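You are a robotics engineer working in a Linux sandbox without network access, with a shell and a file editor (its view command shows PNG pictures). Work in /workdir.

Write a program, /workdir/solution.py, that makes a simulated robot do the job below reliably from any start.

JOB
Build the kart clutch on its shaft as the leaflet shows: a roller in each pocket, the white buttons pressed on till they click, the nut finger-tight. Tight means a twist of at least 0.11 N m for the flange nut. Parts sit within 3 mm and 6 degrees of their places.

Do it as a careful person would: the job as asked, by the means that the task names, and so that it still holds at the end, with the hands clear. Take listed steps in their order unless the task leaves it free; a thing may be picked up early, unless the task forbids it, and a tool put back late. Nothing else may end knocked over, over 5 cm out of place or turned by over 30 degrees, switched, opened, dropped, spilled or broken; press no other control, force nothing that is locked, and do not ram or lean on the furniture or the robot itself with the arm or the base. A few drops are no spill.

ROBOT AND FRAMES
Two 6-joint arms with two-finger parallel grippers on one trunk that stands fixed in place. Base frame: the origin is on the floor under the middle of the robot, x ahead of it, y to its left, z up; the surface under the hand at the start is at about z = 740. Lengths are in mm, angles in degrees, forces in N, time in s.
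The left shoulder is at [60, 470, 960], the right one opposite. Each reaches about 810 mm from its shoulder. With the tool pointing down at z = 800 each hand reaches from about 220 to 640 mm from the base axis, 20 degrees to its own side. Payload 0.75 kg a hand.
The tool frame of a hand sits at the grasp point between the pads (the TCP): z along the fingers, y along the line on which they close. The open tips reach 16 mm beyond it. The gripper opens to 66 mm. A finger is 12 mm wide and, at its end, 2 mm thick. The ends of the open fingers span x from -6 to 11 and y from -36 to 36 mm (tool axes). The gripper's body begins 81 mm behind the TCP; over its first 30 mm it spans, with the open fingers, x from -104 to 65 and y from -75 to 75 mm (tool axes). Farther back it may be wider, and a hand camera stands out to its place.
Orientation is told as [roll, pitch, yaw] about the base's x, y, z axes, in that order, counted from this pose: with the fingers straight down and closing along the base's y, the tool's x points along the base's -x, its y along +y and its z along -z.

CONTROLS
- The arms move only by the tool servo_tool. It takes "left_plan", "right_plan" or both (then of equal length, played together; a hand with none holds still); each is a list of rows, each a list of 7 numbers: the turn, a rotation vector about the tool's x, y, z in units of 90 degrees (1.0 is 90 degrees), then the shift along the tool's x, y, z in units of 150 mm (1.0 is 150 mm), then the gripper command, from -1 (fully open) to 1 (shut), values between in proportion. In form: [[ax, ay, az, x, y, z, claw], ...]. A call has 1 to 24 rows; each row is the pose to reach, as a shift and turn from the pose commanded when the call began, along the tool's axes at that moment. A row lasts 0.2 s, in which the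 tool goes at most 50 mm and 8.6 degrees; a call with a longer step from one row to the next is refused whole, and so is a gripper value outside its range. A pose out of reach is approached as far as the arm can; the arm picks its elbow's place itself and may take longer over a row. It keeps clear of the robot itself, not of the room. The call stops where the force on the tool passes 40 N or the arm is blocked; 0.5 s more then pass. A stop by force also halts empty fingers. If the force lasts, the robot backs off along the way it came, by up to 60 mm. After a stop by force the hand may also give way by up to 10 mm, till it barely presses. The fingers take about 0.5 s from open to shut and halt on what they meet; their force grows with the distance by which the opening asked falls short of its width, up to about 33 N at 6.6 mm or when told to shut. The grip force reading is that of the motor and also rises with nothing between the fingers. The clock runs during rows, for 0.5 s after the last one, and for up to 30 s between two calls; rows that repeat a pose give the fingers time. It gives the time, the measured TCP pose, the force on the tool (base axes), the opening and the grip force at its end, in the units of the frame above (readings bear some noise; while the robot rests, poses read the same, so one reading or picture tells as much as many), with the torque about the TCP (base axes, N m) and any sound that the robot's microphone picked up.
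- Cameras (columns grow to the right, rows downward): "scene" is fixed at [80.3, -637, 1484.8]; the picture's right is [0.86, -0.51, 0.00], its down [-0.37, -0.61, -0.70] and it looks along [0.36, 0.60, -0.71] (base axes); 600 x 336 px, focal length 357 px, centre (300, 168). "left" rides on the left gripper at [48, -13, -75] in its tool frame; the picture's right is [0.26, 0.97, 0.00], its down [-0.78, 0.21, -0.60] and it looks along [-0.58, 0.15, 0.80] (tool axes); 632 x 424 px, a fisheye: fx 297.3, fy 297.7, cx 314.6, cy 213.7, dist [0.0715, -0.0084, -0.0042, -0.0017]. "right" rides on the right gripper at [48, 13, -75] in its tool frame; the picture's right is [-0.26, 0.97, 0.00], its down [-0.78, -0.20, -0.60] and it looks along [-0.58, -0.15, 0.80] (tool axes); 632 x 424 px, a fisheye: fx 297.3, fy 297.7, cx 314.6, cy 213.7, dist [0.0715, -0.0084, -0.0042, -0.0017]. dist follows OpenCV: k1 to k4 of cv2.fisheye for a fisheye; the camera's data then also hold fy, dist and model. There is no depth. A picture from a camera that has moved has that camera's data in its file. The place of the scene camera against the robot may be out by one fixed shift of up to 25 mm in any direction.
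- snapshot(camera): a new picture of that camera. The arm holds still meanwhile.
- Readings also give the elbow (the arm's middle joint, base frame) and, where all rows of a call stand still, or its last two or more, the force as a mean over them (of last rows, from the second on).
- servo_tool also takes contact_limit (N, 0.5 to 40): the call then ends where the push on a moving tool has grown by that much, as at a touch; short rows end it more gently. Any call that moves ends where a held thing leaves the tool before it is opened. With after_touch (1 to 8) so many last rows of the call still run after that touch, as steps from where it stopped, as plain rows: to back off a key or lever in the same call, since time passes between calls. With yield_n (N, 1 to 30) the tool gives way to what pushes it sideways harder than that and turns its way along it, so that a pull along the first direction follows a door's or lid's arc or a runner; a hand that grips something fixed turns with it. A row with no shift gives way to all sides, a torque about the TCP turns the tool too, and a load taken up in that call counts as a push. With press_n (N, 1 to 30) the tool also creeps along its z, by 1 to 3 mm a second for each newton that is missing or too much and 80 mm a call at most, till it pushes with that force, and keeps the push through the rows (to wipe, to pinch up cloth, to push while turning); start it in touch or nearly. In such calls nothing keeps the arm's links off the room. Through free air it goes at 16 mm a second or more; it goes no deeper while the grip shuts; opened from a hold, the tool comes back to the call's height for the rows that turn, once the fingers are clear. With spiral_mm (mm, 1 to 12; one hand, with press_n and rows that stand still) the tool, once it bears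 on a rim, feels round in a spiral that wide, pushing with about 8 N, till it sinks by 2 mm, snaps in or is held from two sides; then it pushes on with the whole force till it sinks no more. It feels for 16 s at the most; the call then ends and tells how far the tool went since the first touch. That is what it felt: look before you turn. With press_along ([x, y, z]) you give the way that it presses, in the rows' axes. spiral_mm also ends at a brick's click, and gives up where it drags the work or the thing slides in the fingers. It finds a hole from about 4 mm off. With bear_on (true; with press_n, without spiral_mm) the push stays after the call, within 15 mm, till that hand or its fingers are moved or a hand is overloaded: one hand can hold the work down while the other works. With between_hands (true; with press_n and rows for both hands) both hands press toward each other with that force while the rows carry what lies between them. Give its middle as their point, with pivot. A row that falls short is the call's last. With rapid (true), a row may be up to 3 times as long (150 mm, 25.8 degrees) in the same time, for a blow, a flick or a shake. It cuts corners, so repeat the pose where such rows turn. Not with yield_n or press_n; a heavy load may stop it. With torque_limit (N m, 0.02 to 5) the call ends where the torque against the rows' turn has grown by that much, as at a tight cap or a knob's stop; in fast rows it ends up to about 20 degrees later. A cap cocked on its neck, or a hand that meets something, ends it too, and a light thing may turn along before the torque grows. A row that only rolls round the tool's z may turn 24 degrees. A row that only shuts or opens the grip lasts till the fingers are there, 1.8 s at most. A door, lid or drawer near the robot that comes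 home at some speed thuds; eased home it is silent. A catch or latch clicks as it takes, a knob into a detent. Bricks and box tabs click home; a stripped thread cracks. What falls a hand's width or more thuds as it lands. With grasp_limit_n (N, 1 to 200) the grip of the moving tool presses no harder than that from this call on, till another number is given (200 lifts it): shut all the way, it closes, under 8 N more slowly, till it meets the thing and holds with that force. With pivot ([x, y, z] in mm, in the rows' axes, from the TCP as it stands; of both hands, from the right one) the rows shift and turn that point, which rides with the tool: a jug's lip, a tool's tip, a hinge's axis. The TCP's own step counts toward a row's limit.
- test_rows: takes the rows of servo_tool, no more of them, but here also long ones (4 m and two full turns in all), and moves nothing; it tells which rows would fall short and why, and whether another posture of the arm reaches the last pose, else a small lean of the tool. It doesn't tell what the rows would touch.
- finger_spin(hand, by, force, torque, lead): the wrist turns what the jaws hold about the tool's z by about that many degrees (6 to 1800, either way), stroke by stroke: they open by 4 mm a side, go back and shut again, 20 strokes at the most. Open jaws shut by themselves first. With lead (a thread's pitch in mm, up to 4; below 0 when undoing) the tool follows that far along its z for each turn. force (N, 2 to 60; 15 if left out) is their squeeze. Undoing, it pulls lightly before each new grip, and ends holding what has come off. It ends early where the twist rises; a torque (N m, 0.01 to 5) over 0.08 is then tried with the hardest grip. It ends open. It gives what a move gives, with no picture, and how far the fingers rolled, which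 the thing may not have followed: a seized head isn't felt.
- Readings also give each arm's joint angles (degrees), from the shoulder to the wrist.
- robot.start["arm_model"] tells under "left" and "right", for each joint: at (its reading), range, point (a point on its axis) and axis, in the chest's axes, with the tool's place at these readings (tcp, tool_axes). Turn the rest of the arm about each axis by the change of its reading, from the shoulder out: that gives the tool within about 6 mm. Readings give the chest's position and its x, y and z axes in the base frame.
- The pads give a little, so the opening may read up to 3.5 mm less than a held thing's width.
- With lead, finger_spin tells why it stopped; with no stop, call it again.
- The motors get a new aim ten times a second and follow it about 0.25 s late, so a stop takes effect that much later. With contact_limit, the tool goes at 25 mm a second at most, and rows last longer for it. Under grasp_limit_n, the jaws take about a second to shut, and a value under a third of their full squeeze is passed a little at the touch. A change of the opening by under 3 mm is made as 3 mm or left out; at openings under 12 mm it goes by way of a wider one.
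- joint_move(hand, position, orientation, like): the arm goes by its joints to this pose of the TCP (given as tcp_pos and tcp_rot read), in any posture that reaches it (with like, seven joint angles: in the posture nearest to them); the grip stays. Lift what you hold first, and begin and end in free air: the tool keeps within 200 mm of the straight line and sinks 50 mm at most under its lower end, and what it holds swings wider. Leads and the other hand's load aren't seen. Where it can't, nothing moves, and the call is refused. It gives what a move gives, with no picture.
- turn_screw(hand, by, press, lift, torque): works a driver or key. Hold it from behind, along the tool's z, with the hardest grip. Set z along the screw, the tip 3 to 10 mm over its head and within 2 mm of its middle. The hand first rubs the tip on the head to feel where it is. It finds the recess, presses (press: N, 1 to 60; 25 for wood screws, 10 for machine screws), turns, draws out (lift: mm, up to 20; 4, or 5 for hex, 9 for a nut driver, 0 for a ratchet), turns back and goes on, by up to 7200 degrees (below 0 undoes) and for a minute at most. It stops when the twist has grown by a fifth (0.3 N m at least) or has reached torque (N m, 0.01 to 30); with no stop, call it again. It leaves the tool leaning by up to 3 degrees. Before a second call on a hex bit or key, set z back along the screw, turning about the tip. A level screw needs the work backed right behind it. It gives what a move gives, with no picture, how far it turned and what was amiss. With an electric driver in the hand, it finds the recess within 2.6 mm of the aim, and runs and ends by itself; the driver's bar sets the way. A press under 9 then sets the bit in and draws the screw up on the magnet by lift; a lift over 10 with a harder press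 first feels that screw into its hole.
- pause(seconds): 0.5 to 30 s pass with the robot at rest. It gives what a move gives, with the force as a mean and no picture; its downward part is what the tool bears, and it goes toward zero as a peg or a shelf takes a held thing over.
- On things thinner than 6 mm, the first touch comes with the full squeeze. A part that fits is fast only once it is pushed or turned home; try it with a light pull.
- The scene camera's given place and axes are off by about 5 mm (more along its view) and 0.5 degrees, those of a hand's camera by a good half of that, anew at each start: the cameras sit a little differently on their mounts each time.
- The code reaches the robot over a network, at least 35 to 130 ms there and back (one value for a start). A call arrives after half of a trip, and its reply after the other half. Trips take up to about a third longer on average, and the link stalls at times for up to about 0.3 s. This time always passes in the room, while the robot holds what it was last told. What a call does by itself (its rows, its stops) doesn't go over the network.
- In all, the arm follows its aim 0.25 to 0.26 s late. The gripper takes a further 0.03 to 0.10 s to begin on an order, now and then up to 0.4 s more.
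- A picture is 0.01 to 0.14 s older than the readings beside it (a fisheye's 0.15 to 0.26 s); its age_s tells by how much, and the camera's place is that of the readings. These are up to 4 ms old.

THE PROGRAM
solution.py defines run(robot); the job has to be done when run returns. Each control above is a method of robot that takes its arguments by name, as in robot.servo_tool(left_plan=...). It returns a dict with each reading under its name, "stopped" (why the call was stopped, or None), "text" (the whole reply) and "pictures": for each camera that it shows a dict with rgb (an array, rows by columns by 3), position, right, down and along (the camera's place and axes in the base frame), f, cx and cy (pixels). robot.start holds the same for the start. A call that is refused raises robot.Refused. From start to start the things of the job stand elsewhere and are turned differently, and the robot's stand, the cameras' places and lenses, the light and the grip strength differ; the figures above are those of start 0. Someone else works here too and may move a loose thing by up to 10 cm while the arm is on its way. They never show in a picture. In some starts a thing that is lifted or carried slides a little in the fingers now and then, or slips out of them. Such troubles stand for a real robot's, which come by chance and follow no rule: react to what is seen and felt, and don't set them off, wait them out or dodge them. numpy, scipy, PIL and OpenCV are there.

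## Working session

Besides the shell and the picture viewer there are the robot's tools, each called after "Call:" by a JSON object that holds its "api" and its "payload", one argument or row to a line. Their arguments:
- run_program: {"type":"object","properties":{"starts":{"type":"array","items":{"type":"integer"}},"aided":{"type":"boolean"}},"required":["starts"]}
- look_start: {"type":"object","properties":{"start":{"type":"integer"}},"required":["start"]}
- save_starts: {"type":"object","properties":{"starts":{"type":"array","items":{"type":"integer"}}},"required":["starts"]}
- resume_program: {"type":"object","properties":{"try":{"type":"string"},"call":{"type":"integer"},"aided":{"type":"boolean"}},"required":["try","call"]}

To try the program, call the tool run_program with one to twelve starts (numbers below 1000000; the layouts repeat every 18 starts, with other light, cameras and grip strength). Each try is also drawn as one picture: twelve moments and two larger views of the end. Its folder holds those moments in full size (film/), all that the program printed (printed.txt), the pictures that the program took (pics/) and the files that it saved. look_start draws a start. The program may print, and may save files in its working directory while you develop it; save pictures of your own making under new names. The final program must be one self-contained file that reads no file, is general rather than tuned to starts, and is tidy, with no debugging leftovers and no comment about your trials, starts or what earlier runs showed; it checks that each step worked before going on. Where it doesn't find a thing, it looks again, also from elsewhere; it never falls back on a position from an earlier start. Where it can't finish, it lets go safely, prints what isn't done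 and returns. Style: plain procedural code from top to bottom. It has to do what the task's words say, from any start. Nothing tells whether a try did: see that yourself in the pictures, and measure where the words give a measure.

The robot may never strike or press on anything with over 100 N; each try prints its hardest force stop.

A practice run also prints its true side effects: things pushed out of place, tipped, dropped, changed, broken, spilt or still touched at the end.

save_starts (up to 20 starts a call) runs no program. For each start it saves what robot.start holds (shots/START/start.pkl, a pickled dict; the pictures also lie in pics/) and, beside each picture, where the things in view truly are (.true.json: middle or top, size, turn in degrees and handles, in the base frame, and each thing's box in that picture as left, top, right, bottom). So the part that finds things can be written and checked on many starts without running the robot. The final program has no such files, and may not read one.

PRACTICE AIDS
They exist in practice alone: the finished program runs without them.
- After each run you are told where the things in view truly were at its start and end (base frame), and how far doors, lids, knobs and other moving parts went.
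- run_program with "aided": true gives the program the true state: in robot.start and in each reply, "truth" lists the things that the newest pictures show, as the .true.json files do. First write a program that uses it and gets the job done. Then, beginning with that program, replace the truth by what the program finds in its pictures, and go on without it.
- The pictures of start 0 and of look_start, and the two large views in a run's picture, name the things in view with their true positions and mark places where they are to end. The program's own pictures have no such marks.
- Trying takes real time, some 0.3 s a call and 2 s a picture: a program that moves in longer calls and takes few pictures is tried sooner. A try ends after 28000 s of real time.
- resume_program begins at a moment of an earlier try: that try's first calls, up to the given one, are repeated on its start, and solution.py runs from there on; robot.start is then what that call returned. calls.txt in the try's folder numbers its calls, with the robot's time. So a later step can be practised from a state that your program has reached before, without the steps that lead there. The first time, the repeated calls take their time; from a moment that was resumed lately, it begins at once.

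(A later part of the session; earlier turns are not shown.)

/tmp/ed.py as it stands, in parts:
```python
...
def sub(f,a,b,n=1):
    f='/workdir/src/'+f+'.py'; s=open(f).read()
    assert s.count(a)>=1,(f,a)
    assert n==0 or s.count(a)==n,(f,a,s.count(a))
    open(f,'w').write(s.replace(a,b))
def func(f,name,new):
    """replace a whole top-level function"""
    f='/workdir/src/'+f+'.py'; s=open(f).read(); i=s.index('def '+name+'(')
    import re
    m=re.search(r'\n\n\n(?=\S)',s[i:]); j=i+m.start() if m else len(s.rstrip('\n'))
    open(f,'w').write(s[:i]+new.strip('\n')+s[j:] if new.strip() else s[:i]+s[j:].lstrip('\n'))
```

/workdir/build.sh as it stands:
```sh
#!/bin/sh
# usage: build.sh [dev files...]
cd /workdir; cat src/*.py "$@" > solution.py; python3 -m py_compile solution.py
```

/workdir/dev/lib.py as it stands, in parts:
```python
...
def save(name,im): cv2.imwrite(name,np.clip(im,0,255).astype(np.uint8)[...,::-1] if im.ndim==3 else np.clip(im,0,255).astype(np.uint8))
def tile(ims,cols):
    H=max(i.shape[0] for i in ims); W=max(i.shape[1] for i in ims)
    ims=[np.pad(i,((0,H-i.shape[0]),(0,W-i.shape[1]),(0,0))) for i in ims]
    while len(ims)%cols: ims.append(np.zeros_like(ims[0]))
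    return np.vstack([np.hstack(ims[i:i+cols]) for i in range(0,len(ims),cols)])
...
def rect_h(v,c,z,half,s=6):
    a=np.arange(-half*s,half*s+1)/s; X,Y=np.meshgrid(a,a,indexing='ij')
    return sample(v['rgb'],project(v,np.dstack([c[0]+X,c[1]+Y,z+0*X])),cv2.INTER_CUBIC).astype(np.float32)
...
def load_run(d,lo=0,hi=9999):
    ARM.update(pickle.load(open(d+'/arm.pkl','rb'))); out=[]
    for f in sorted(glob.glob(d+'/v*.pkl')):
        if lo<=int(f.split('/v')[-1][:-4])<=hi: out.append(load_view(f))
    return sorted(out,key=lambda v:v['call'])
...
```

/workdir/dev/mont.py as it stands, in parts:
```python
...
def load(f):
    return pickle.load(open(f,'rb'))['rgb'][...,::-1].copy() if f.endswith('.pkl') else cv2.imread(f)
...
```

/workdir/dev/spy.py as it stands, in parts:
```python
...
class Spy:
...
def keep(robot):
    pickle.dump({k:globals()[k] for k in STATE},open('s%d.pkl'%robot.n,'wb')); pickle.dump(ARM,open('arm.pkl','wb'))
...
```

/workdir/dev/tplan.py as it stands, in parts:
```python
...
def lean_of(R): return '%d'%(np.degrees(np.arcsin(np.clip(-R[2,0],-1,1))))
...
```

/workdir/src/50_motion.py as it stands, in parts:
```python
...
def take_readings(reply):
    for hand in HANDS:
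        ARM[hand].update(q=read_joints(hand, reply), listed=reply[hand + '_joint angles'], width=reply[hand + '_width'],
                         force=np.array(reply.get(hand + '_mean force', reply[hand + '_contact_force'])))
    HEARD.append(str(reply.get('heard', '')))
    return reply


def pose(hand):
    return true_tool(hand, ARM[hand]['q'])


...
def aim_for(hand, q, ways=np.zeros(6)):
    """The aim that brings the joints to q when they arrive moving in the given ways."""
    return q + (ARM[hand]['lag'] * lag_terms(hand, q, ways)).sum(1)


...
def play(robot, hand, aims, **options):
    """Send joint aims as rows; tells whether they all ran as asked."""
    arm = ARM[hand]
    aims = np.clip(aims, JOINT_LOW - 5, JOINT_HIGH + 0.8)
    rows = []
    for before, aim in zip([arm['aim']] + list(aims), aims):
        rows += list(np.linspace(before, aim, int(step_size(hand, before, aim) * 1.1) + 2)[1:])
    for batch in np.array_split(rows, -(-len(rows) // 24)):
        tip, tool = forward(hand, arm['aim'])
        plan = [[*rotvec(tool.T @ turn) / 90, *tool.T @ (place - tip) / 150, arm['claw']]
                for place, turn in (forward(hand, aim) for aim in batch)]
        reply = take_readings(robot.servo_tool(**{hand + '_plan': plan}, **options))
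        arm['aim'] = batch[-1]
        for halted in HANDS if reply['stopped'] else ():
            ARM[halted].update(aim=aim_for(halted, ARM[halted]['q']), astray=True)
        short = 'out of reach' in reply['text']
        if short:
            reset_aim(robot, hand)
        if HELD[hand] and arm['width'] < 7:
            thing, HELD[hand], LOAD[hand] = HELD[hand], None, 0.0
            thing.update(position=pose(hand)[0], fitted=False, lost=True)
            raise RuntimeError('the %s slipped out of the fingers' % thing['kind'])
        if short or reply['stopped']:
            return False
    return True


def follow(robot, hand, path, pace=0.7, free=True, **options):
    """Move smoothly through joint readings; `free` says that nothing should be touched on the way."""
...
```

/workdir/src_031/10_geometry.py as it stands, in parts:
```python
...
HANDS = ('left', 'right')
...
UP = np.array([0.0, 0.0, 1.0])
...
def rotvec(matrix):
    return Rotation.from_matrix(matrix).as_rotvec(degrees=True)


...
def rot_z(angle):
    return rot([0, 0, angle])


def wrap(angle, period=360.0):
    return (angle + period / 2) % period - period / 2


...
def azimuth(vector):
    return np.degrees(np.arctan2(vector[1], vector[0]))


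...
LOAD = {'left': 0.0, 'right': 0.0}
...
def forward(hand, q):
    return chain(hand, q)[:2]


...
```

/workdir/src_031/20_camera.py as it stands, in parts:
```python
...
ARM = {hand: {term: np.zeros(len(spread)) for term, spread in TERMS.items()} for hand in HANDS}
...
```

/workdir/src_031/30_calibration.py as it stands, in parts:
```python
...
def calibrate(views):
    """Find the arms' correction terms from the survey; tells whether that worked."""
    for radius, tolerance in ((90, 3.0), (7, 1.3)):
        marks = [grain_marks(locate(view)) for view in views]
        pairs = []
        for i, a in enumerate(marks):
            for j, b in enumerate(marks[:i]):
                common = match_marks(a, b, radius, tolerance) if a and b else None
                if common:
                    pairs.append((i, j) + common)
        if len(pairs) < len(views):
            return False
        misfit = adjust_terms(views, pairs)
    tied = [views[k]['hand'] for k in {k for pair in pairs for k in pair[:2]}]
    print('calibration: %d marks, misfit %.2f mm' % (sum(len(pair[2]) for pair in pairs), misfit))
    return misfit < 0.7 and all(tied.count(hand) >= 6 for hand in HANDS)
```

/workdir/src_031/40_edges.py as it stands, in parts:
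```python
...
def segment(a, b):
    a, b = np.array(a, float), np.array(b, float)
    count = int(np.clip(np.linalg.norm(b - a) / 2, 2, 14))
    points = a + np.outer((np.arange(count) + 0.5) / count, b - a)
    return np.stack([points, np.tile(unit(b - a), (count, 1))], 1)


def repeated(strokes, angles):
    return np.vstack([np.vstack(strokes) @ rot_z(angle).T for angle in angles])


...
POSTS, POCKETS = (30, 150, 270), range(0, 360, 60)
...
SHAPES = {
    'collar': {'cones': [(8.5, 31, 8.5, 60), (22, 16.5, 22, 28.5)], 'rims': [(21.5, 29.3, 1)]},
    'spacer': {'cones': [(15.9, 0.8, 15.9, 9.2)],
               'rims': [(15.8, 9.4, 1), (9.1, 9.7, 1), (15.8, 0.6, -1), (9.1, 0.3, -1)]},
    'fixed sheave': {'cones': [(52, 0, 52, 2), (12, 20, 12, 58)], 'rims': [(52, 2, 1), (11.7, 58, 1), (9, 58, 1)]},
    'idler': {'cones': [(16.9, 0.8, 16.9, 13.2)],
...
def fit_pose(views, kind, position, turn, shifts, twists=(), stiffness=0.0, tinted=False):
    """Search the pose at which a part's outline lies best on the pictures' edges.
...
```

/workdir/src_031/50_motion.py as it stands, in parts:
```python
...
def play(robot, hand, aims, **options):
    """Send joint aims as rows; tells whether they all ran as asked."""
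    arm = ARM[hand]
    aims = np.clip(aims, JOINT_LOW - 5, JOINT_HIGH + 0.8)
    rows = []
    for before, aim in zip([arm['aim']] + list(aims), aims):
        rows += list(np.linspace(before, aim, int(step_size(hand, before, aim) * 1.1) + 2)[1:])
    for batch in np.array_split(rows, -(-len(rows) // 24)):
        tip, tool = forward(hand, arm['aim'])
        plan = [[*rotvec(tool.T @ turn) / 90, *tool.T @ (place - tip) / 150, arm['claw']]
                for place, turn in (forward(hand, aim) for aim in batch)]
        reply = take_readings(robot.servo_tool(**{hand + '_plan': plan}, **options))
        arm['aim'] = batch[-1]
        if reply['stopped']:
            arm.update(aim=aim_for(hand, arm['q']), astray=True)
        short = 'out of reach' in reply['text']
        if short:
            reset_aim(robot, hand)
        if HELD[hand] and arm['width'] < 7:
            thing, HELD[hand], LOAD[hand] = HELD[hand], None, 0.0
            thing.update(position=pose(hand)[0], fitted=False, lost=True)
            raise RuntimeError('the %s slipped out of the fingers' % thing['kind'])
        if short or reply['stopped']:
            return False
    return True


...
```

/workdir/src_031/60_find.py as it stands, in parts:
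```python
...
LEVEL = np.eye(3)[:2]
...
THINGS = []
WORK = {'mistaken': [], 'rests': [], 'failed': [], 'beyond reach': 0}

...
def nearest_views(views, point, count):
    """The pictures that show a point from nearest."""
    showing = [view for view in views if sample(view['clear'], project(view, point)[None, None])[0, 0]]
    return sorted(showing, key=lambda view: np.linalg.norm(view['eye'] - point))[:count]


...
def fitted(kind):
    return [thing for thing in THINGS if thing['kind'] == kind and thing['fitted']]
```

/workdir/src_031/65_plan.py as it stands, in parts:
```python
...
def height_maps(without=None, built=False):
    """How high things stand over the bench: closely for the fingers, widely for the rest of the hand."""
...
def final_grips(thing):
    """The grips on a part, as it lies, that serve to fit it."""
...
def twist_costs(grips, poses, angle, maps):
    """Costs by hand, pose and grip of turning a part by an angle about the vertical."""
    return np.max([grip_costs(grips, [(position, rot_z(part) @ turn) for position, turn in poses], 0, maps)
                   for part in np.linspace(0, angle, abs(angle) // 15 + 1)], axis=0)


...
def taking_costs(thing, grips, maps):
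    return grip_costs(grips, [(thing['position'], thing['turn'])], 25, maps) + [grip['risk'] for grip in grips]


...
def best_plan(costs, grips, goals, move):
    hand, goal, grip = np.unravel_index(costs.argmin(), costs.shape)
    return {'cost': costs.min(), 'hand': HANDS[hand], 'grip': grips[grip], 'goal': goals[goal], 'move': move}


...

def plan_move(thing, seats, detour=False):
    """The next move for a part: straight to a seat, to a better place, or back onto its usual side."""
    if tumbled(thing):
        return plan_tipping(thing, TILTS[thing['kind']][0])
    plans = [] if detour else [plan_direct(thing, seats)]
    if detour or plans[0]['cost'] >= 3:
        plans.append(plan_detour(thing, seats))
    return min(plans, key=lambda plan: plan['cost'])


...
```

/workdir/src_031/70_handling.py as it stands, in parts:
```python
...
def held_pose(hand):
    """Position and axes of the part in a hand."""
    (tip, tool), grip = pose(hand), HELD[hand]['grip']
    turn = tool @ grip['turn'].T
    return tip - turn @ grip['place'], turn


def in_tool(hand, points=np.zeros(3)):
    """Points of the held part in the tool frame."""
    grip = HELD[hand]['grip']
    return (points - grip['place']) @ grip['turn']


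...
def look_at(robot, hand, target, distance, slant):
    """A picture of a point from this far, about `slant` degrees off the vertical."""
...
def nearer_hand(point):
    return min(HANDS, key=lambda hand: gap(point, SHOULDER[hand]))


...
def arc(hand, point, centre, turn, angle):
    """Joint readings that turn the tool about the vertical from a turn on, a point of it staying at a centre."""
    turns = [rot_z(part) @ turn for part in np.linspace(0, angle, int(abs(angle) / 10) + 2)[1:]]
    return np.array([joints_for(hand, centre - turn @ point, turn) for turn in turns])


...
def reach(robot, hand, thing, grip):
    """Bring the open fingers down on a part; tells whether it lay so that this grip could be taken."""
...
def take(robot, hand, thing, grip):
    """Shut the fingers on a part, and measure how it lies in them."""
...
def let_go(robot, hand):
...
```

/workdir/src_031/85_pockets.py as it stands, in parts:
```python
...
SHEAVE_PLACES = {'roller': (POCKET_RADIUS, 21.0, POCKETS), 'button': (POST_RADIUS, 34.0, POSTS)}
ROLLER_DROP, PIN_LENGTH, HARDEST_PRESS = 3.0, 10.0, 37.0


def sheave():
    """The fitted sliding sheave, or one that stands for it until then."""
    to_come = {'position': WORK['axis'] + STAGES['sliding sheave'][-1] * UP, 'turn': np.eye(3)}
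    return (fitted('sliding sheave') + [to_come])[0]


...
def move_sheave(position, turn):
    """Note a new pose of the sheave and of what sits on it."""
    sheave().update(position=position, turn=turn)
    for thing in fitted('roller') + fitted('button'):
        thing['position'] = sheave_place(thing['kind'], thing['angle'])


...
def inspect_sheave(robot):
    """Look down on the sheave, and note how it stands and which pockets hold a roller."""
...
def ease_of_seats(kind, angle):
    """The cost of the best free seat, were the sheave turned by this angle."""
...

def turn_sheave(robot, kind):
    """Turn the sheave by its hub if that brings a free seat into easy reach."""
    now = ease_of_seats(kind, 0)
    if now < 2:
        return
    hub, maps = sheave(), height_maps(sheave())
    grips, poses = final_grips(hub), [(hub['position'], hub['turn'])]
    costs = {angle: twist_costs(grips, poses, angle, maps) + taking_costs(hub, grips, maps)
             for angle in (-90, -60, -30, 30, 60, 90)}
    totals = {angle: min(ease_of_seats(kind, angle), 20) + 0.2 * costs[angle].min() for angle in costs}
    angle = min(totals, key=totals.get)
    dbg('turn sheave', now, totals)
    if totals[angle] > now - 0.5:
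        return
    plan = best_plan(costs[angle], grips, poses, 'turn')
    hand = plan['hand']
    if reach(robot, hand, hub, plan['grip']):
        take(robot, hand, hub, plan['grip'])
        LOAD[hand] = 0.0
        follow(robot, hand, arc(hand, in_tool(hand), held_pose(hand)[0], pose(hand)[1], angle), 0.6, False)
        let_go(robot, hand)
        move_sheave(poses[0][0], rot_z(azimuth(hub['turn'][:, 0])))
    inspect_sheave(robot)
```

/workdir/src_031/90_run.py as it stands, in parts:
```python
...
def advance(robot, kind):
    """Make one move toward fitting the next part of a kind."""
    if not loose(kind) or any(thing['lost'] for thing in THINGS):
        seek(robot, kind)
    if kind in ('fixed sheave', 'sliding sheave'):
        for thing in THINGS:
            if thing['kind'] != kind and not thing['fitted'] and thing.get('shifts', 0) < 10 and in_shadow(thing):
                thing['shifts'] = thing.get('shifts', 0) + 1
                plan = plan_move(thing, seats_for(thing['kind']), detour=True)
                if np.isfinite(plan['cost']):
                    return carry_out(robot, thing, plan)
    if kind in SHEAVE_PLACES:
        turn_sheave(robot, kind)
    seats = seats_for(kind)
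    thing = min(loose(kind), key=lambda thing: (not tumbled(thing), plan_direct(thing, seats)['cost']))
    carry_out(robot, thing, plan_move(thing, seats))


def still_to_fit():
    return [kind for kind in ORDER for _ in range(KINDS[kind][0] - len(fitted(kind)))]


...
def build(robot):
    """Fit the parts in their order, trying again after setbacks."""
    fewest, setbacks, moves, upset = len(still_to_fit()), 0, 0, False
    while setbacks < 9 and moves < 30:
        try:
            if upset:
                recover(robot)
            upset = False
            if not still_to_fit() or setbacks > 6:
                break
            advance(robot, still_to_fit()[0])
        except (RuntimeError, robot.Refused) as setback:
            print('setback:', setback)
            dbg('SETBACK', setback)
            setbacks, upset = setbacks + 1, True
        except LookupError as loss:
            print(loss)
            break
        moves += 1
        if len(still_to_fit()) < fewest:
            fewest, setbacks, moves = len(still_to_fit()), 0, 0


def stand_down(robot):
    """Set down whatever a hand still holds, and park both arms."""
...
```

View /tmp/a.png

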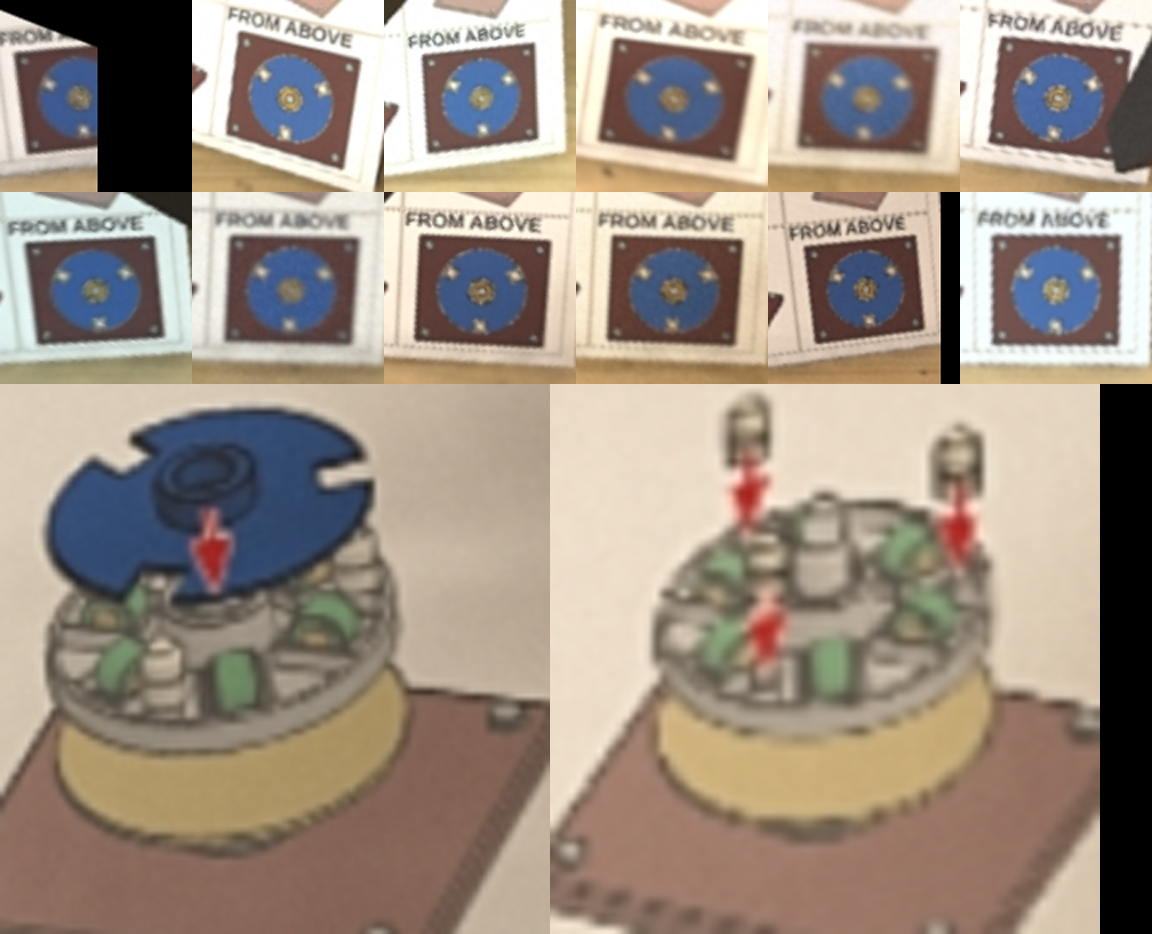

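```bash
cd /workdir && cat > /tmp/b.py <<'E'
exec(open('/workdir/dev/lib.py').read())
for d in sorted(glob.glob('runs/031_start*')):
    fs=sorted(glob.glob(d+'/v*.pkl'),key=lambda f:int(f.split('/v')[-1][:-4]))
    out=[]
    for f in fs[-16:]:
        v=pickle.load(open(f,'rb'))
        T={t['name']:t for t in v['truth'] or []}
        r=[t for n,t in T.items() if 'ramp' in n and t['centre'][2]>830]; s=[t for n,t in T.items() if 'sliding' in n]
        if r: out.append('%d:%.1f/%s'%(v['call'],r[0].get('yaw',r[0].get('turn',0)),'%.1f'%s[0].get('yaw',0) if s else '-'))
    print(d,' '.join(out))
print(r, s)
E
python3 /tmp/b.py; python3 -c "
import json;d=json.load(open('/workdir/shots/0/pics/000_scene.true.json')) if __import__('os').path.exists('/workdir/shots/0/pics/000_scene.true.json') else None;print(str(d)[:1500])"; ls shots/0 shots/0/pics
```

```text
runs/031_start137 579:157.0/157.0 592:157.0/157.0 596:157.0/157.0 604:157.0/157.0 608:157.0/157.0 618:157.0/157.0 621:157.0/157.0 628:157.0/157.0 631:157.0/157.0 797:157.0/157.0
runs/031_start24 556:-125.0/-6.0 580:-128.0/-6.0 584:-128.0/-6.0 591:-128.0/-6.0 595:-128.0/-6.0 615:-128.0/-7.0 618:-128.0/-7.0 624:-128.0/-7.0 636:-128.0/-7.0 642:-128.0/-7.0 645:-128.0/-7.0 747:-128.0/-7.0
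runs/031_start28 553:-96.0/144.0 566:-95.0/144.0 570:-95.0/144.0 576:-95.0/144.0 580:-95.0/144.0 590:-95.0/144.0 593:-95.0/144.0 601:-95.0/144.0 605:-95.0/144.0 756:-95.0/144.0
runs/031_start36 541:6.0/2.0 544:6.0/2.0 560:7.0/6.0 563:7.0/6.0 569:7.0/6.0 572:7.0/6.0 582:7.0/6.0 586:7.0/6.0 593:7.0/6.0 604:7.0/6.0 610:7.0/6.0 613:7.0/6.0 763:7.0/6.0
runs/031_start41 545:123.0/-117.0 558:123.0/-117.0 561:123.0/-117.0 566:123.0/-117.0 569:123.0/-117.0 588:123.0/-117.0 591:123.0/-117.0 596:123.0/-117.0 600:123.0/-117.0 711:123.0/-117.0
runs/031_start45 532:122.0/124.0 548:122.0/122.0 552:122.0/122.0 560:122.0/122.0 565:122.0/122.0 576:122.0/122.0 579:122.0/122.0 582:122.0/122.0 588:122.0/122.0 592:122.0/122.0 748:122.0/122.0
runs/031_start56 613:-55.0/65.0 625:-55.0/65.0 629:-55.0/65.0 636:-55.0/65.0 641:-55.0/65.0 651:-55.0/65.0 654:-55.0/65.0 659:-55.0/65.0 662:-55.0/65.0 770:-55.0/65.0
runs/031_start57 573:-137.0/103.0 576:-137.0/103.0 589:-137.0/103.0 592:-137.0/103.0 599:-137.0/103.0 602:-137.0/103.0 612:-137.0/103.0 617:-137.0/103.0 623:-137.0/103.0 636:-137.0/103.0 641:-137.0/103.0 644:-137.0/103.0 752:-137.0/103.0
runs/031_start58 519:77.0/-42.0 531:77.0/-42.0 534:77.0/-42.0 540:77.0/-42.0 544:77.0/-42.0 554:77.0/-42.0 557:77.0/-42.0 562:77.0/-42.0 565:77.0/-42.0 708:77.0/-42.0
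runs/031_start61 591:-23.0/97.0 605:-23.0/97.0 608:-23.0/97.0 613:-23.0/97.0 617:-23.0/97.0 629:-23.0/97.0 632:-23.0/97.0 638:-23.0/97.0 641:-23.0/97.0 796:-23.0/97.0
runs/031_start67 857:-7.0/116.0 860:-7.0/116.0
runs/031_start84 586:132.0/10.0 604:132.0/11.0 607:132.0/11.0 613:132.0/11.0 617:132.0/11.0 631:132.0/11.0 637:132.0/11.0 642:132.0/11.0 652:132.0/11.0 659:132.0/11.0 662:132.0/11.0 772:132.0/11.0
[{'name': 'ramp plate', 'centre': [496.0, 90.0, 846.0], 'size': [100.0, 99.0, 16.0], 'yaw': 132.0, 'tilt': 0, 'foot_top_z': [838.0, 854.0]}] [{'name': 'sliding sheave', 'centre': [496.0, 90.0, 822.0], 'size': [104.0, 104.0, 32.0], 'yaw': 11.0, 'tilt': 0, 'foot_top_z': [806.0, 838.0]}]
{'time_s': 0.0, 'things': [{'name': 'shaft spacer', 'centre': [565.0, 206.0, 745.0], 'size': [32.0, 32.0, 10.0], 'yaw': 155.0, 'tilt': 0, 'foot_top_z': [740.0, 750.0]}, {'name': 'fixed sheave', 'centre': [253.0, -58.0, 769.0], 'size': [104.0, 104.0, 58.0], 'yaw': -47.0, 'tilt': 0, 'foot_top_z': [740.0, 798.0]}, {'name': 'idler bushing', 'centre': [452.0, 67.0, 747.0], 'size': [34.0, 34.0, 14.0], 'yaw': -117.0, 'tilt': 0, 'foot_top_z': [740.0, 754.0]}, {'name': 'sliding sheave', 'centre': [469.0, 318.0, 756.0], 'size': [104.0, 104.0, 32.0], 'yaw': -55.0, 'tilt': 0, 'foot_top_z': [740.0, 772.0], 'box': [243, 97, 269, 118]}, {'name': 'roller weight', 'centre': [433.0, -200.0, 757.0], 'size': [18.0, 18.0, 13.0], 'yaw': -7.0, 'tilt': 90, 'foot_top_z': [747.0, 766.0], 'box': [330, 208, 338, 216]}, {'name': 'roller weight', 'centre': [427.0, -241.0, 757.0], 'size': [18.0, 18.0, 13.0], 'yaw': -7.0, 'tilt': 90, 'foot_top_z': [747.0, 766.0], 'box': [338, 221, 346, 229]}, {'name': 'roller weight', 'centre': [422.0, -283.0, 757.0], 'size': [18.0, 18.0, 13.0], 'yaw': -7.0, 'tilt': 90, 'foot_top_z': [747.0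, 766.0], 'box': [346, 233, 355, 242]}, {'name': 'roller weight', 'centre': [482.0, -206.0, 757.0], 'size': [18.0, 18.0, 13.0], 'yaw': -7.0, 'tilt': 90, 'foot_top_z': [747.0, 766.0], 'box': [347, 202, 355, 210]}, {'name': 'roller weight', 'centre': [477.0, -248.0, 757.0], 'size': [18.0, 18.0, 13.0], 'yaw': -7.0, 'tilt': 90, 'foot_top_z': [747.0, 766.0], 'box': [355, 214, 363, 222]}, {'nam
shots/0:
pics
start.pkl

shots/0/pics:
000_left.json
000_left.png
000_left.true.json
000_right.json
000_right.png
000_right.true.json
000_scene.json
000_scene.png
000_scene.true.json
```

View /workdir/start0/pics/000_scene.png

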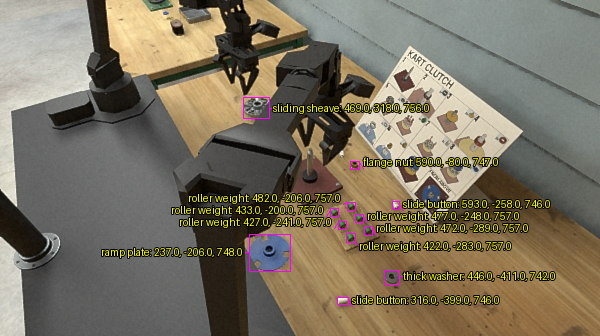

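```bash
cd /workdir && cat > /tmp/c.py <<'E'
exec(open('/workdir/dev/lib.py').read())
def dbg(*a): pass
SHAPES['jig']={'cones':[],'rims':[],'marks':np.vstack([repeated([segment((64,a,16),(64,b,16)) for a,b in((-70,-25),(-25,25),(25,70))],(0,180)),repeated([segment((a,74,16),(b,74,16)) for a,b in((-60,-20),(-20,20),(20,60))],(0,180))])}
ims=[]
for d in sorted(glob.glob('runs/031_start*')+glob.glob('runs/030_start*')):
    V=load_run(d,0,60); S=pickle.load(open(min(glob.glob(d+'/s*.pkl'),key=lambda f:int(f.split('/s')[-1][:-4])),'rb')); W=S['WORK']
    vs=nearest_views(V,W['axis']+30*UP,6)
    p,R,s=fit_pose(vs,'jig',W['axis'],np.eye(3),2*LEVEL,[20*UP])
    print(d,W['axis'],p-W['axis'],'yaw %.2f'%azimuth(R[:,0]),'%.2f'%s)
    ims.append(rect_h(vs[0],W['axis'],756,90,1))
save('/tmp/a.png',tile(ims,8))
E
python3 /tmp/c.py
```

```text
runs/030_start101 [547.8  -60.33 740.  ] [-0.96 -1.13  0.  ] yaw -0.03 0.44
runs/030_start119 [548.28 -59.67 740.  ] [-0.87 -1.01  0.  ] yaw -0.10 0.41
runs/030_start39 [ 502.7  -107.36  740.  ] [-0.46  0.32  0.  ] yaw 0.96 0.48
runs/030_start43 [447.34 -57.51 740.  ] [ 2.   -1.49  0.  ] yaw 1.25 0.49
runs/030_start60 [441.15  43.22 740.  ] [ 0.76 -0.37  0.  ] yaw -0.03 0.47
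runs/030_start62 [502.01 -58.16 740.  ] [0.2  0.68 0.  ] yaw -0.28 0.43
runs/030_start66 [492.12  91.64 740.  ] [-0.31 -0.76  0.  ] yaw 0.12 0.49
runs/030_start71 [445.2  -12.95 740.  ] [1.17 0.96 0.  ] yaw -0.32 0.49
runs/030_start73 [ 497.71 -156.71  740.  ] [-1.45 -1.07  0.  ] yaw 0.52 0.44
runs/030_start83 [548.42 -60.02 740.  ] [-0.96 -0.74  0.  ] yaw -0.16 0.43
runs/031_start137 [547.8  -60.47 740.  ] [-0.94 -0.78  0.  ] yaw 0.00 0.43
runs/031_start24 [441.61  43.61 740.  ] [0.39 0.43 0.  ] yaw 0.09 0.42
runs/031_start28 [ 492.34 -108.6   740.  ] [-0.73 -0.28  0.  ] yaw 0.05 0.48
runs/031_start36 [443.74 -65.77 740.  ] [ 1.37 -1.36  0.  ] yaw -0.46 0.47
runs/031_start41 [ 451.07 -159.51  740.  ] [ 1.99 -1.13  0.  ] yaw 0.31 0.47
runs/031_start45 [ 496.74 -107.87  740.  ] [-0.04  0.13  0.  ] yaw 0.06 0.46
runs/031_start56 [ 443.29 -109.07  740.  ] [ 1.85 -1.24  0.  ] yaw 0.45 0.48
runs/031_start57 [ 503.32 -106.9   740.  ] [-0.63 -0.    0.  ] yaw 1.29 0.45
runs/031_start58 [448.95 -59.39 740.  ] [ 1.9 -2.   0. ] yaw -0.07 0.51
runs/031_start61 [447.22 -56.9  740.  ] [-0.57 -1.45  0.  ] yaw -0.26 0.48
runs/031_start67 [442.52 140.63 740.  ] [0.6  1.98 0.  ] yaw 0.10 0.47
runs/031_start84 [491.61  91.74 740.  ] [-0.16 -1.12  0.  ] yaw -0.25 0.48
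```

```bash
cd /workdir && cat dev/ed.py && cat > /tmp/e.py <<'E'
exec(open('/workdir/dev/ed.py').read())
sub('50_motion',"""        for halted in HANDS if reply['stopped'] else ():
            ARM[halted].update(aim=aim_for(halted, ARM[halted]['q']), astray=True)
""","""        if reply['stopped']:
            for halted in HANDS:
                ARM[halted].update(aim=aim_for(halted, ARM[halted]['q']), astray=True)
""")
sub('65_plan',"for part in np.linspace(0, angle, abs(angle) // 15 + 1)]","for part in np.linspace(0, angle, int(np.ceil(abs(angle) / 15)) + 1)]")
sub('65_plan','''def plan_move(thing, seats, detour=False):''','''def plan_twist(thing, angle):
    """The cheapest way to turn a fitted part about the shaft by an angle."""
    maps, grips, poses = height_maps(thing), final_grips(thing), [(thing['position'], thing['turn'])]
    costs = taking_costs(thing, grips, maps) + twist_costs(grips, poses, angle, maps)
    return best_plan(costs, grips, [(thing['position'], rot_z(angle) @ thing['turn'])], 'twist')


def plan_move(thing, seats, detour=False):''')
func('85_pockets','turn_sheave','''def twist_by_hub(robot, thing, plan):
    """Turn a fitted part about the shaft as planned."""
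    hand, (seat, wanted) = plan['hand'], plan['goal']
    if reach(robot, hand, thing, plan['grip']):
        take(robot, hand, thing, plan['grip'])
        LOAD[hand] = 0.0
        position, turn = held_pose(hand)
        follow(robot, hand, arc(hand, in_tool(hand), position, pose(hand)[1], rotvec(wanted @ turn.T)[2]), 0.6, False)
        let_go(robot, hand)
    thing.update(position=seat, turn=rot_z(azimuth(thing['turn'][:, 0])))
    move_sheave(sheave()['position'], thing['turn'])


def turn_sheave(robot, kind):
    """Turn the sheave if that brings a free seat into easy reach."""
    now = ease_of_seats(kind, 0)
    if now < 2:
        return
    plans = {angle: plan_twist(sheave(), angle) for angle in (-90, -60, -30, 30, 60, 90)}
    totals = {angle: min(ease_of_seats(kind, angle), 20) + 0.2 * plans[angle]['cost'] for angle in plans}
    angle = min(totals, key=totals.get)
    dbg('turn sheave', now, totals)
    if totals[angle] <= now - 0.5:
        twist_by_hub(robot, sheave(), plans[angle])
        inspect_sheave(robot)


def skew():
    """The turn that the fitted ramp plate lacks to stand as in the leaflet's top view."""
    return wrap(LEAFLET_YAW - azimuth(fitted('ramp plate')[0]['turn'][:, 0]), 120)


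def square_up(robot):
    """Turn the closed clutch so that a button faces the robot, and look how it stands then."""
    plate = fitted('ramp plate')[0]
    angles = [angle for angle in skew() + np.array([-120, 0, 120]) if abs(angle) < 90]
    plan = min((plan_twist(plate, angle) for angle in angles), key=lambda plan: plan['cost'])
    dbg('square up', skew(), plan['hand'], plan['cost'], lean_of(plate['turn'] @ plan['grip']['turn']))
    if np.isfinite(plan['cost']):
        twist_by_hub(robot, plate, plan)
    view = look_at(robot, nearer_hand(WORK['axis']), plate['position'] + 4 * UP, 190, 8)
    _, turn, support = fit_pose([view], 'ramp plate', plate['position'], plate['turn'], 3.5 * LEVEL, [60 * UP], 0.02)
    dbg('squared', skew(), rotvec(turn @ plate['turn'].T)[2], support)
    if support > 0.3:
        plate['turn'] = turn
        move_sheave(sheave()['position'], turn)
''')
sub('85_pockets',"ROLLER_DROP, PIN_LENGTH, HARDEST_PRESS = 3.0, 10.0, 37.0\n","ROLLER_DROP, PIN_LENGTH, HARDEST_PRESS = 3.0, 10.0, 37.0\nLEAFLET_YAW = 180 - POSTS[0] - 120\n")
sub('60_find',"'beyond reach': 0}","'beyond reach': 0, 'squarings': 0}")
sub('90_run',"""    if kind in SHEAVE_PLACES:
        turn_sheave""","""    if kind == 'washer' and abs(skew()) > 2.5 and WORK['squarings'] < 4:
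        WORK['squarings'] += 1
        return square_up(robot)
    if kind in SHEAVE_PLACES:
        turn_sheave""")
sub('90_run',"""        except (RuntimeError, robot.Refused) as setback:
            print('setback:', setback)
            dbg""","""        except (RuntimeError, ValueError, cv2.error, robot.Refused) as setback:
            print('setback:', setback)
            dbg""")
sub('90_run',"""    except (RuntimeError, robot.Refused) as setback:
        print('setback:', setback)
    print('not done: ' + ', '.join(still_to_fit()) if still_to_fit() else 'the clutch is built')""",
"""    except (RuntimeError, ValueError, LookupError, cv2.error, robot.Refused) as setback:
        print('setback:', setback)
    undone = still_to_fit() or ['turning the clutch as the leaflet shows'] * (abs(skew()) > 6)
    print('not done: ' + ', '.join(undone) if undone else 'the clutch is built')""")
sub('30_calibration',"    print('calibration: %d marks, misfit %.2f mm' % (sum(len(pair[2]) for pair in pairs), misfit))\n","    dbg('calibration: %d marks, misfit %.2f mm' % (sum(len(pair[2]) for pair in pairs), misfit))\n")
sub('85_pockets',"LEAFLET_YAW = 180 - POSTS[0] - 120\n","LEAFLET_YAW = 180 - POSTS[0]\n")
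sub('90_run',"['turning the clutch as the leaflet shows'] * (abs(skew()) > 6)","(['turning the clutch as the leaflet shows'] if abs(skew()) > 6 else [])")
E
python3 /tmp/e.py && for s in 137 41 84 58 45; do grep -H '## done ramp' runs/031_start$s/dbg.txt; done; grep -l RESUME dev/*.py | head; cat dev/x11.py | head -30
```

```text
import sys
def sub(f,a,b,n=1):
    f='/workdir/src/'+f+'.py'; s=open(f).read()
    assert s.count(a)>=1,(f,a)
    assert n==0 or s.count(a)==n,(f,a,s.count(a))
    open(f,'w').write(s.replace(a,b))
def func(f,name,new):
    """replace a whole top-level function"""
    f='/workdir/src/'+f+'.py'; s=open(f).read(); i=s.index('def '+name+'(')
    import re
    m=re.search(r'\n\n\n(?=\S)',s[i:]); j=i+m.start() if m else len(s.rstrip('\n'))
    open(f,'w').write(s[:i]+new.strip('\n')+s[j:] if new.strip() else s[:i]+s[j:].lstrip('\n'))
runs/031_start137/dbg.txt:592 ## done ramp plate cpu 4 t 1429.10
runs/031_start41/dbg.txt:558 ## done ramp plate cpu 3 t 1308.90
runs/031_start84/dbg.txt:604 ## done ramp plate cpu 4 t 1502.90
runs/031_start58/dbg.txt:531 ## done ramp plate cpu 4 t 1263.30
runs/031_start45/dbg.txt:548 ## done ramp plate cpu 4 t 1336.30
dev/spy.py
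dev/x5.py
dev/x6.py
dev/x7.py
dev/x8.py
dev/x9.py

def truth_of(robot,kind,p):
    T=[t for t in robot.last.get('truth') or [] if kind.split()[-1] in t['name'] and gap(t['centre'],p)<90]
    return [(np.round(t['centre']).tolist(),t['yaw'],t['tilt']) for t in T]
def build(robot):
    for _ in range(6):
        keep(robot)
        try:
            if any(t['lost'] for t in THINGS): seek(robot,'button')
            th=max(loose('button'),key=lambda t:t['position'][0])
            if not in_shadow(th): print('out of shadow',th['position']); break
            plan=plan_move(th,seats_for('button'),True); print(plan['move'],round(plan['cost'],1),th['position'].round(),plan['goal'][0].round())
            carry_out(robot,th,plan)
        except (RuntimeError,robot.Refused) as e:
            dbg('SETBACK',e); print('setback',e); recover(robot)
```

```bash
cd /workdir && cat > dev/x14.py <<'E'

import traceback
def run(robot):
    robot=Spy(robot); best=None
    q=np.r_[robot.start['left_tcp_pos'],robot.start['right_tcp_pos']]
    for d,n in ((137,592),(41,558),(84,604),(58,531),(45,548)):
        S=pickle.load(open('/workdir/runs/031_start%d/s%d.pkl'%(d,n),'rb')); e=np.abs(np.r_[forward('left',S['ARM']['left']['q'])[0],forward('right',S['ARM']['right']['q'])[0]]-q).max()
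        if best is None or e<best[0]: best=(e,S)
    globals().update(best[1]); print('recalled',best[0]); take_readings(robot.start); WORK['squarings']=0
    try:
        build(robot); stand_down(robot); print(still_to_fit(),skew())
    except Exception as e: dbg(traceback.format_exc()); print('CRASH',repr(e)[:200])
    finally: pickle.dump(robot.log,open('log.pkl','wb')); keep(robot)
E
./build.sh dev/spy.py dev/x14.py
```

```text
(no output)
```

Call:
{"api": "resume_program", "payload": {
  "try": "031_start137",
  "call": 592,
  "aided": true
}}

```text
start 137: the program ran to its end; ended at 1969 s after 200 calls; force stops 0; side effects: none; picture: runs/033_start137/film.png
truly, at the start (base frame, mm): shaft spacer middle [355.0, -49.0, 745.0], turned 38.0 degrees; fixed sheave middle [521.0, 141.0, 769.0], turned -2.0 degrees; idler bushing middle [629.0, 226.0, 747.0], turned 103.0 degrees; sliding sheave middle [603.0, 336.0, 756.0], turned -26.0 degrees; roller weight middle [602.0, -214.0, 757.0], turned -30.0 degrees; roller weight middle [581.0, -250.0, 757.0], turned -30.0 degrees; roller weight middle [560.0, -286.0, 757.0], turned -30.0 degrees; roller weight middle [645.0, -239.0, 757.0], turned -30.0 degrees; roller weight middle [624.0, -275.0, 757.0], turned -30.0 degrees; roller weight middle [603.0, -312.0, 757.0], turned -30.0 degrees; ramp plate middle [613.0, -464.0, 748.0], turned 17.0 degrees; thick washer middle [483.0, -334.0, 742.0], turned -84.0 degrees; slide button middle [330.0, -235.0, 746.0], turned -130.0 degrees; slide button middle [363.0, -126.0, 746.0], turned -142.0 degrees; slide button middle [621.0, -40.0, 746.0], turned 63.0 degrees; flange nut middle [423.0, 34.0, 747.0], turned 68.0 degrees
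truly, at the end (base frame, mm): shaft spacer middle [545.0, -60.0, 775.0], turned 97.0 degrees; fixed sheave middle [545.0, -60.0, 809.0], turned -64.0 degrees; idler bushing middle [545.0, -60.0, 799.0], turned 23.0 degrees; sliding sheave middle [545.0, -60.0, 822.0], turned 152.0 degrees; ramp plate middle [546.0, -60.0, 846.0], turned 150.0 degrees; thick washer middle [545.0, -60.0, 856.0], turned 66.0 degrees; slide button middle [567.0, -96.0, 839.0], turned -122.0 degrees; slide button middle [565.0, -23.0, 839.0], turned 93.0 degrees; slide button middle [503.0, -61.0, 839.0], turned -176.0 degrees; flange nut middle [545.0, -60.0, 866.0], turned 71.0 degrees
recalled 0.3013885956792137
[] -0.16533059447445453
```

```bash
cd /workdir && ls runs | tail -3 && grep -n "square_up\|LEAFLET_YAW" src/*.py && head -40 runs/033_start137/dbg.txt | cut -c1-170
```

```text
031_start84
032_start0
033_start137
src/85_pockets.py:6:LEAFLET_YAW = 180 - POSTS[0]
src/85_pockets.py:179:    return wrap(LEAFLET_YAW - azimuth(fitted('ramp plate')[0]['turn'][:, 0]), 120)
src/85_pockets.py:182:def square_up(robot):
src/90_run.py:51:        return square_up(robot)
0 square up -6.82 right 1.82 -8/40
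4   fits [46. 36.]
4 sight ramp plate [-0.9  0.4  0. ] 0.13 0.00 0.46 0.89
5 bring 0 [ 0.9  0.6 -0.6]
8 down [-0.7 -0.6 -2.6] [ 1.   1.2 -2. ]
9 gripped 28.80
11 in hand [0.8 0.2 0. ] 0.48
19 squared 0.20 0.36 0.63
19 == washer right 0.47 fit -90/28 60/28
24   fits [59.]
24 sight washer [ 0.7 -0.8  0. ] 0.00 0.00 0.59 0.86
25 bring 0 [-0.1 -0.  -0.1]
28 down [-0.4 -0.  -1.1] [-1.6 -1.   4.9]
29 gripped 30.70
31 in hand [ 0.2 -0.2  0. ] 0.55
35 regrip 0 [-0.   0.4  0. ] [-0.   0.4  0. ] -1.39 [53. 55. 55.]
37 bring 2 [-0.7  0.8  0.8]
38 sink 17.20 7.20 [ -2.1  -1.4 -14.1] [0.2 0.6 1.4]
39 sink 14.10 5.50 [ -0.3  -1.2 -10.4] [-3.  -2.4  2.9]
40 sink 10.44 5.50 [ 0.4  0.3 -1.7] [-4.6 -3.3  0.2]
41 sink 1.74 5.50 [-0.  -0.   0.2] [-5.2 -4.1  1.9]
47 on shaft washer [ 0.4 -0.6 -0.9] 0.62 [82. 72. 38.]
47 == nut right 4.37 fit 35/19 60/20
50   fits [51.]
50 sight nut [-0.2  0.4  0. ] 6.29 0.00 0.51 0.68
51 bring 0 [0.2 0.9 1. ]
52 down [0.1 0.8 0.3] [-2.3 -3.1  1.3]
53 gripped 18.00
55 in hand [ 1.9 -0.3  0. ] 0.54
58 regrip 0 [ 0.1 -0.1  0. ] [ 0.1 -0.1  0. ] -5.21 [54. 56. 60.]
60 bring 2 [0.4 0.5 1.4]
61 sink 8.59 6.59 [-0.3 -0.4 -2.7] [-4.8 -3.8  1. ]
62 sink 2.74 5.50 [-0.3 -0.4 -2.7] [-9.1 -6.3  2.6]
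63 sink 2.68 5.50 [-0.4 -0.3 -2.6] [-6.  -4.5  5.4]
66 nut on [ 0.3 -0.1  0.1] [-3.2 -2.5 -1.9]
67 stroke [-0.5  0.2  0.4] [-7.5 -8.  -0.8] [0.18, -0.04, 0.08] 18.00
70 bring 1 [0.4 0.1 0.1]
72 stroke [-0.1  0.2  0.5] [-6.8 -6.8  0.1] [0.0, 0.08, 0.06] 18.00
75 bring 1 [-0.5 -0.3  0.7]
77 stroke [-1.   0.3  0.8] [-5.9 -6.2  0.2] [-0.01, 0.13, 0.05] 18.00
```

```bash
cd /workdir && cat > src/00_head.py <<'E'
"""Builds the kart clutch on its shaft as the leaflet shows.

The hand cameras first survey the bench: its wood grain calibrates the arms, and the parts are
found by their colours and outlines. Then, in the leaflet's order, each part is measured from
close by, taken, fitted and checked. After a setback the hands are cleared, what went missing is
looked for, and the step is tried again. Lengths are in mm, angles in degrees, forces in N.
"""
E
cat > final.sh <<'E'
#!/bin/sh
# tidy build: src without the dbg lines
cd /workdir; cat src/*.py | grep -v '^ *dbg(' > solution.py; python3 -m py_compile solution.py && python3 dev/lint.py
E
chmod +x final.sh
cat > dev/lint.py <<'E'
import ast, builtins, re
s=open('/workdir/solution.py').read(); t=ast.parse(s)
loads={n.id for n in ast.walk(t) if isinstance(n,ast.Name) and isinstance(n.ctx,ast.Load)}
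top=set()
for n in t.body:
    if isinstance(n,ast.FunctionDef):
        if n.name in top: print('twice',n.name)
        top.add(n.name)
    elif isinstance(n,ast.Assign): top|={m.id for x in n.targets for m in ast.walk(x) if isinstance(m,ast.Name)}
    elif isinstance(n,(ast.Import,ast.ImportFrom)): top|={a.asname or a.name for a in n.names}
print('unused top:',top-loads-{'run'})
for f in t.body:
    if isinstance(f,ast.FunctionDef):
        st={n.id for n in ast.walk(f) if isinstance(n,ast.Name) and isinstance(n.ctx,ast.Store)}|{a.arg for a in ast.walk(f) if isinstance(a,ast.arg)}|{n.name for n in ast.walk(f) if isinstance(n,(ast.FunctionDef,ast.ExceptHandler)) and n is not f}
        ld={n.id for n in ast.walk(f) if isinstance(n,ast.Name) and isinstance(n.ctx,ast.Load)}
        if st-ld-{'_',None}: print(f.name,'unused',st-ld-{'_'})
        if ld-st-top-set(dir(builtins)): print(f.name,'UNDEFINED',ld-st-top-set(dir(builtins)))
for i,l in enumerate(s.split('\n'),1):
    if len(l)>120: print('long',i,len(l),l[:60])
    if re.search(r'dbg|truth|pickle|open\(|robot\.last',l): print('leftover',i,l)
print(len(s.split('\n')),'lines; no docstring:',[f.name for f in t.body if isinstance(f,ast.FunctionDef) and not ast.get_docstring(f) and f.end_lineno-f.lineno>4])
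E
./final.sh; grep -n '#' solution.py | cut -c1-150
```

```text
unused top: set()
find_bench unused {'labels'}
take unused {'support'}
long 1121 122         return [grip_at(thing, middle - 1.5 * UP, azimuth(ax
long 1803 121     position, turn, support = fit_pose([view], 'sliding shea
2062 lines; no docstring: ['learn_lens', 'take_readings', 'wake_arms', 'look', 'let_go', 'lay_roller', 'run']
13:# ---------------------------------------------------------------- geometry
74:# ---------------------------------------------------------------- kinematics
75:# Joint vectors: base turn, shoulder, elbow, forearm roll, wrist pitch, tool roll.
151:# ---------------------------------------------------------------- true poses
152:# The readings come from the motors. The true pose is the read one corrected by
153:# joint offsets, sag under the arm's weight, and a shifted base and camera mount.
197:# ---------------------------------------------------------------- pictures
257:# ---------------------------------------------------------------- the hand's shape
296:# ---------------------------------------------------------------- self-calibration
389:# ---------------------------------------------------------------- shapes of the parts
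390:# An outline is an array of short 3D strokes: [..., n, (point, direction), xyz].
412:# A part's own z is its axis. Cones are (radius, z, radius, z) of an outer face; rims are
413:# (radius, z, side it is seen from); marks are further strokes on the upper side.
456:# ---------------------------------------------------------------- fitting outlines to pictures
526:# ---------------------------------------------------------------- moving the arms
527:# Each joint rests short of its aim by a bias, a sag and a friction band. These are
528:# learnt from the readings and added to the aims.
535:GIVE = np.array([0.25, 0.25, 0.18, 1.15, 1.4, 1.15])  # degrees for each N m
695:# ---------------------------------------------------------------- looking round
741:# ---------------------------------------------------------------- finding the parts
742:# A tint is a colour's lightness, redness and yellowness against the bench's wood.
746:# count, radius and height as it stands, lowest and highest tint, and the ring that has this tint
758:# The tilts of its axis at which a part can come to rest, the usual one first.
990:            if kind in ('nut', 'idler', 'spacer'):  # the shade of the robot's base has their tint
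1006:# ---------------------------------------------------------------- room for the hand
1008:# The large parts as stacks of discs: (radius, top).
1096:# ---------------------------------------------------------------- choosing grips
1097:# A grip is the tool's place and axes in the part's own axes, the width between the pads, and a risk.
1099:# width between the pads, and how high over the part's foot the finger tips end
1306:# ---------------------------------------------------------------- getting about
1430:# ---------------------------------------------------------------- taking and leaving parts
1654:# ---------------------------------------------------------------- parts that go on the shaft
1656:# The heights over the bench at which a part's foot meets an edge on its way down, and its seat.
1758:# ---------------------------------------------------------------- rollers and buttons
1760:# radius and height on the sliding sheave of a part's middle, and the angles at which there is a place for it
1948:# ---------------------------------------------------------------- the job
```

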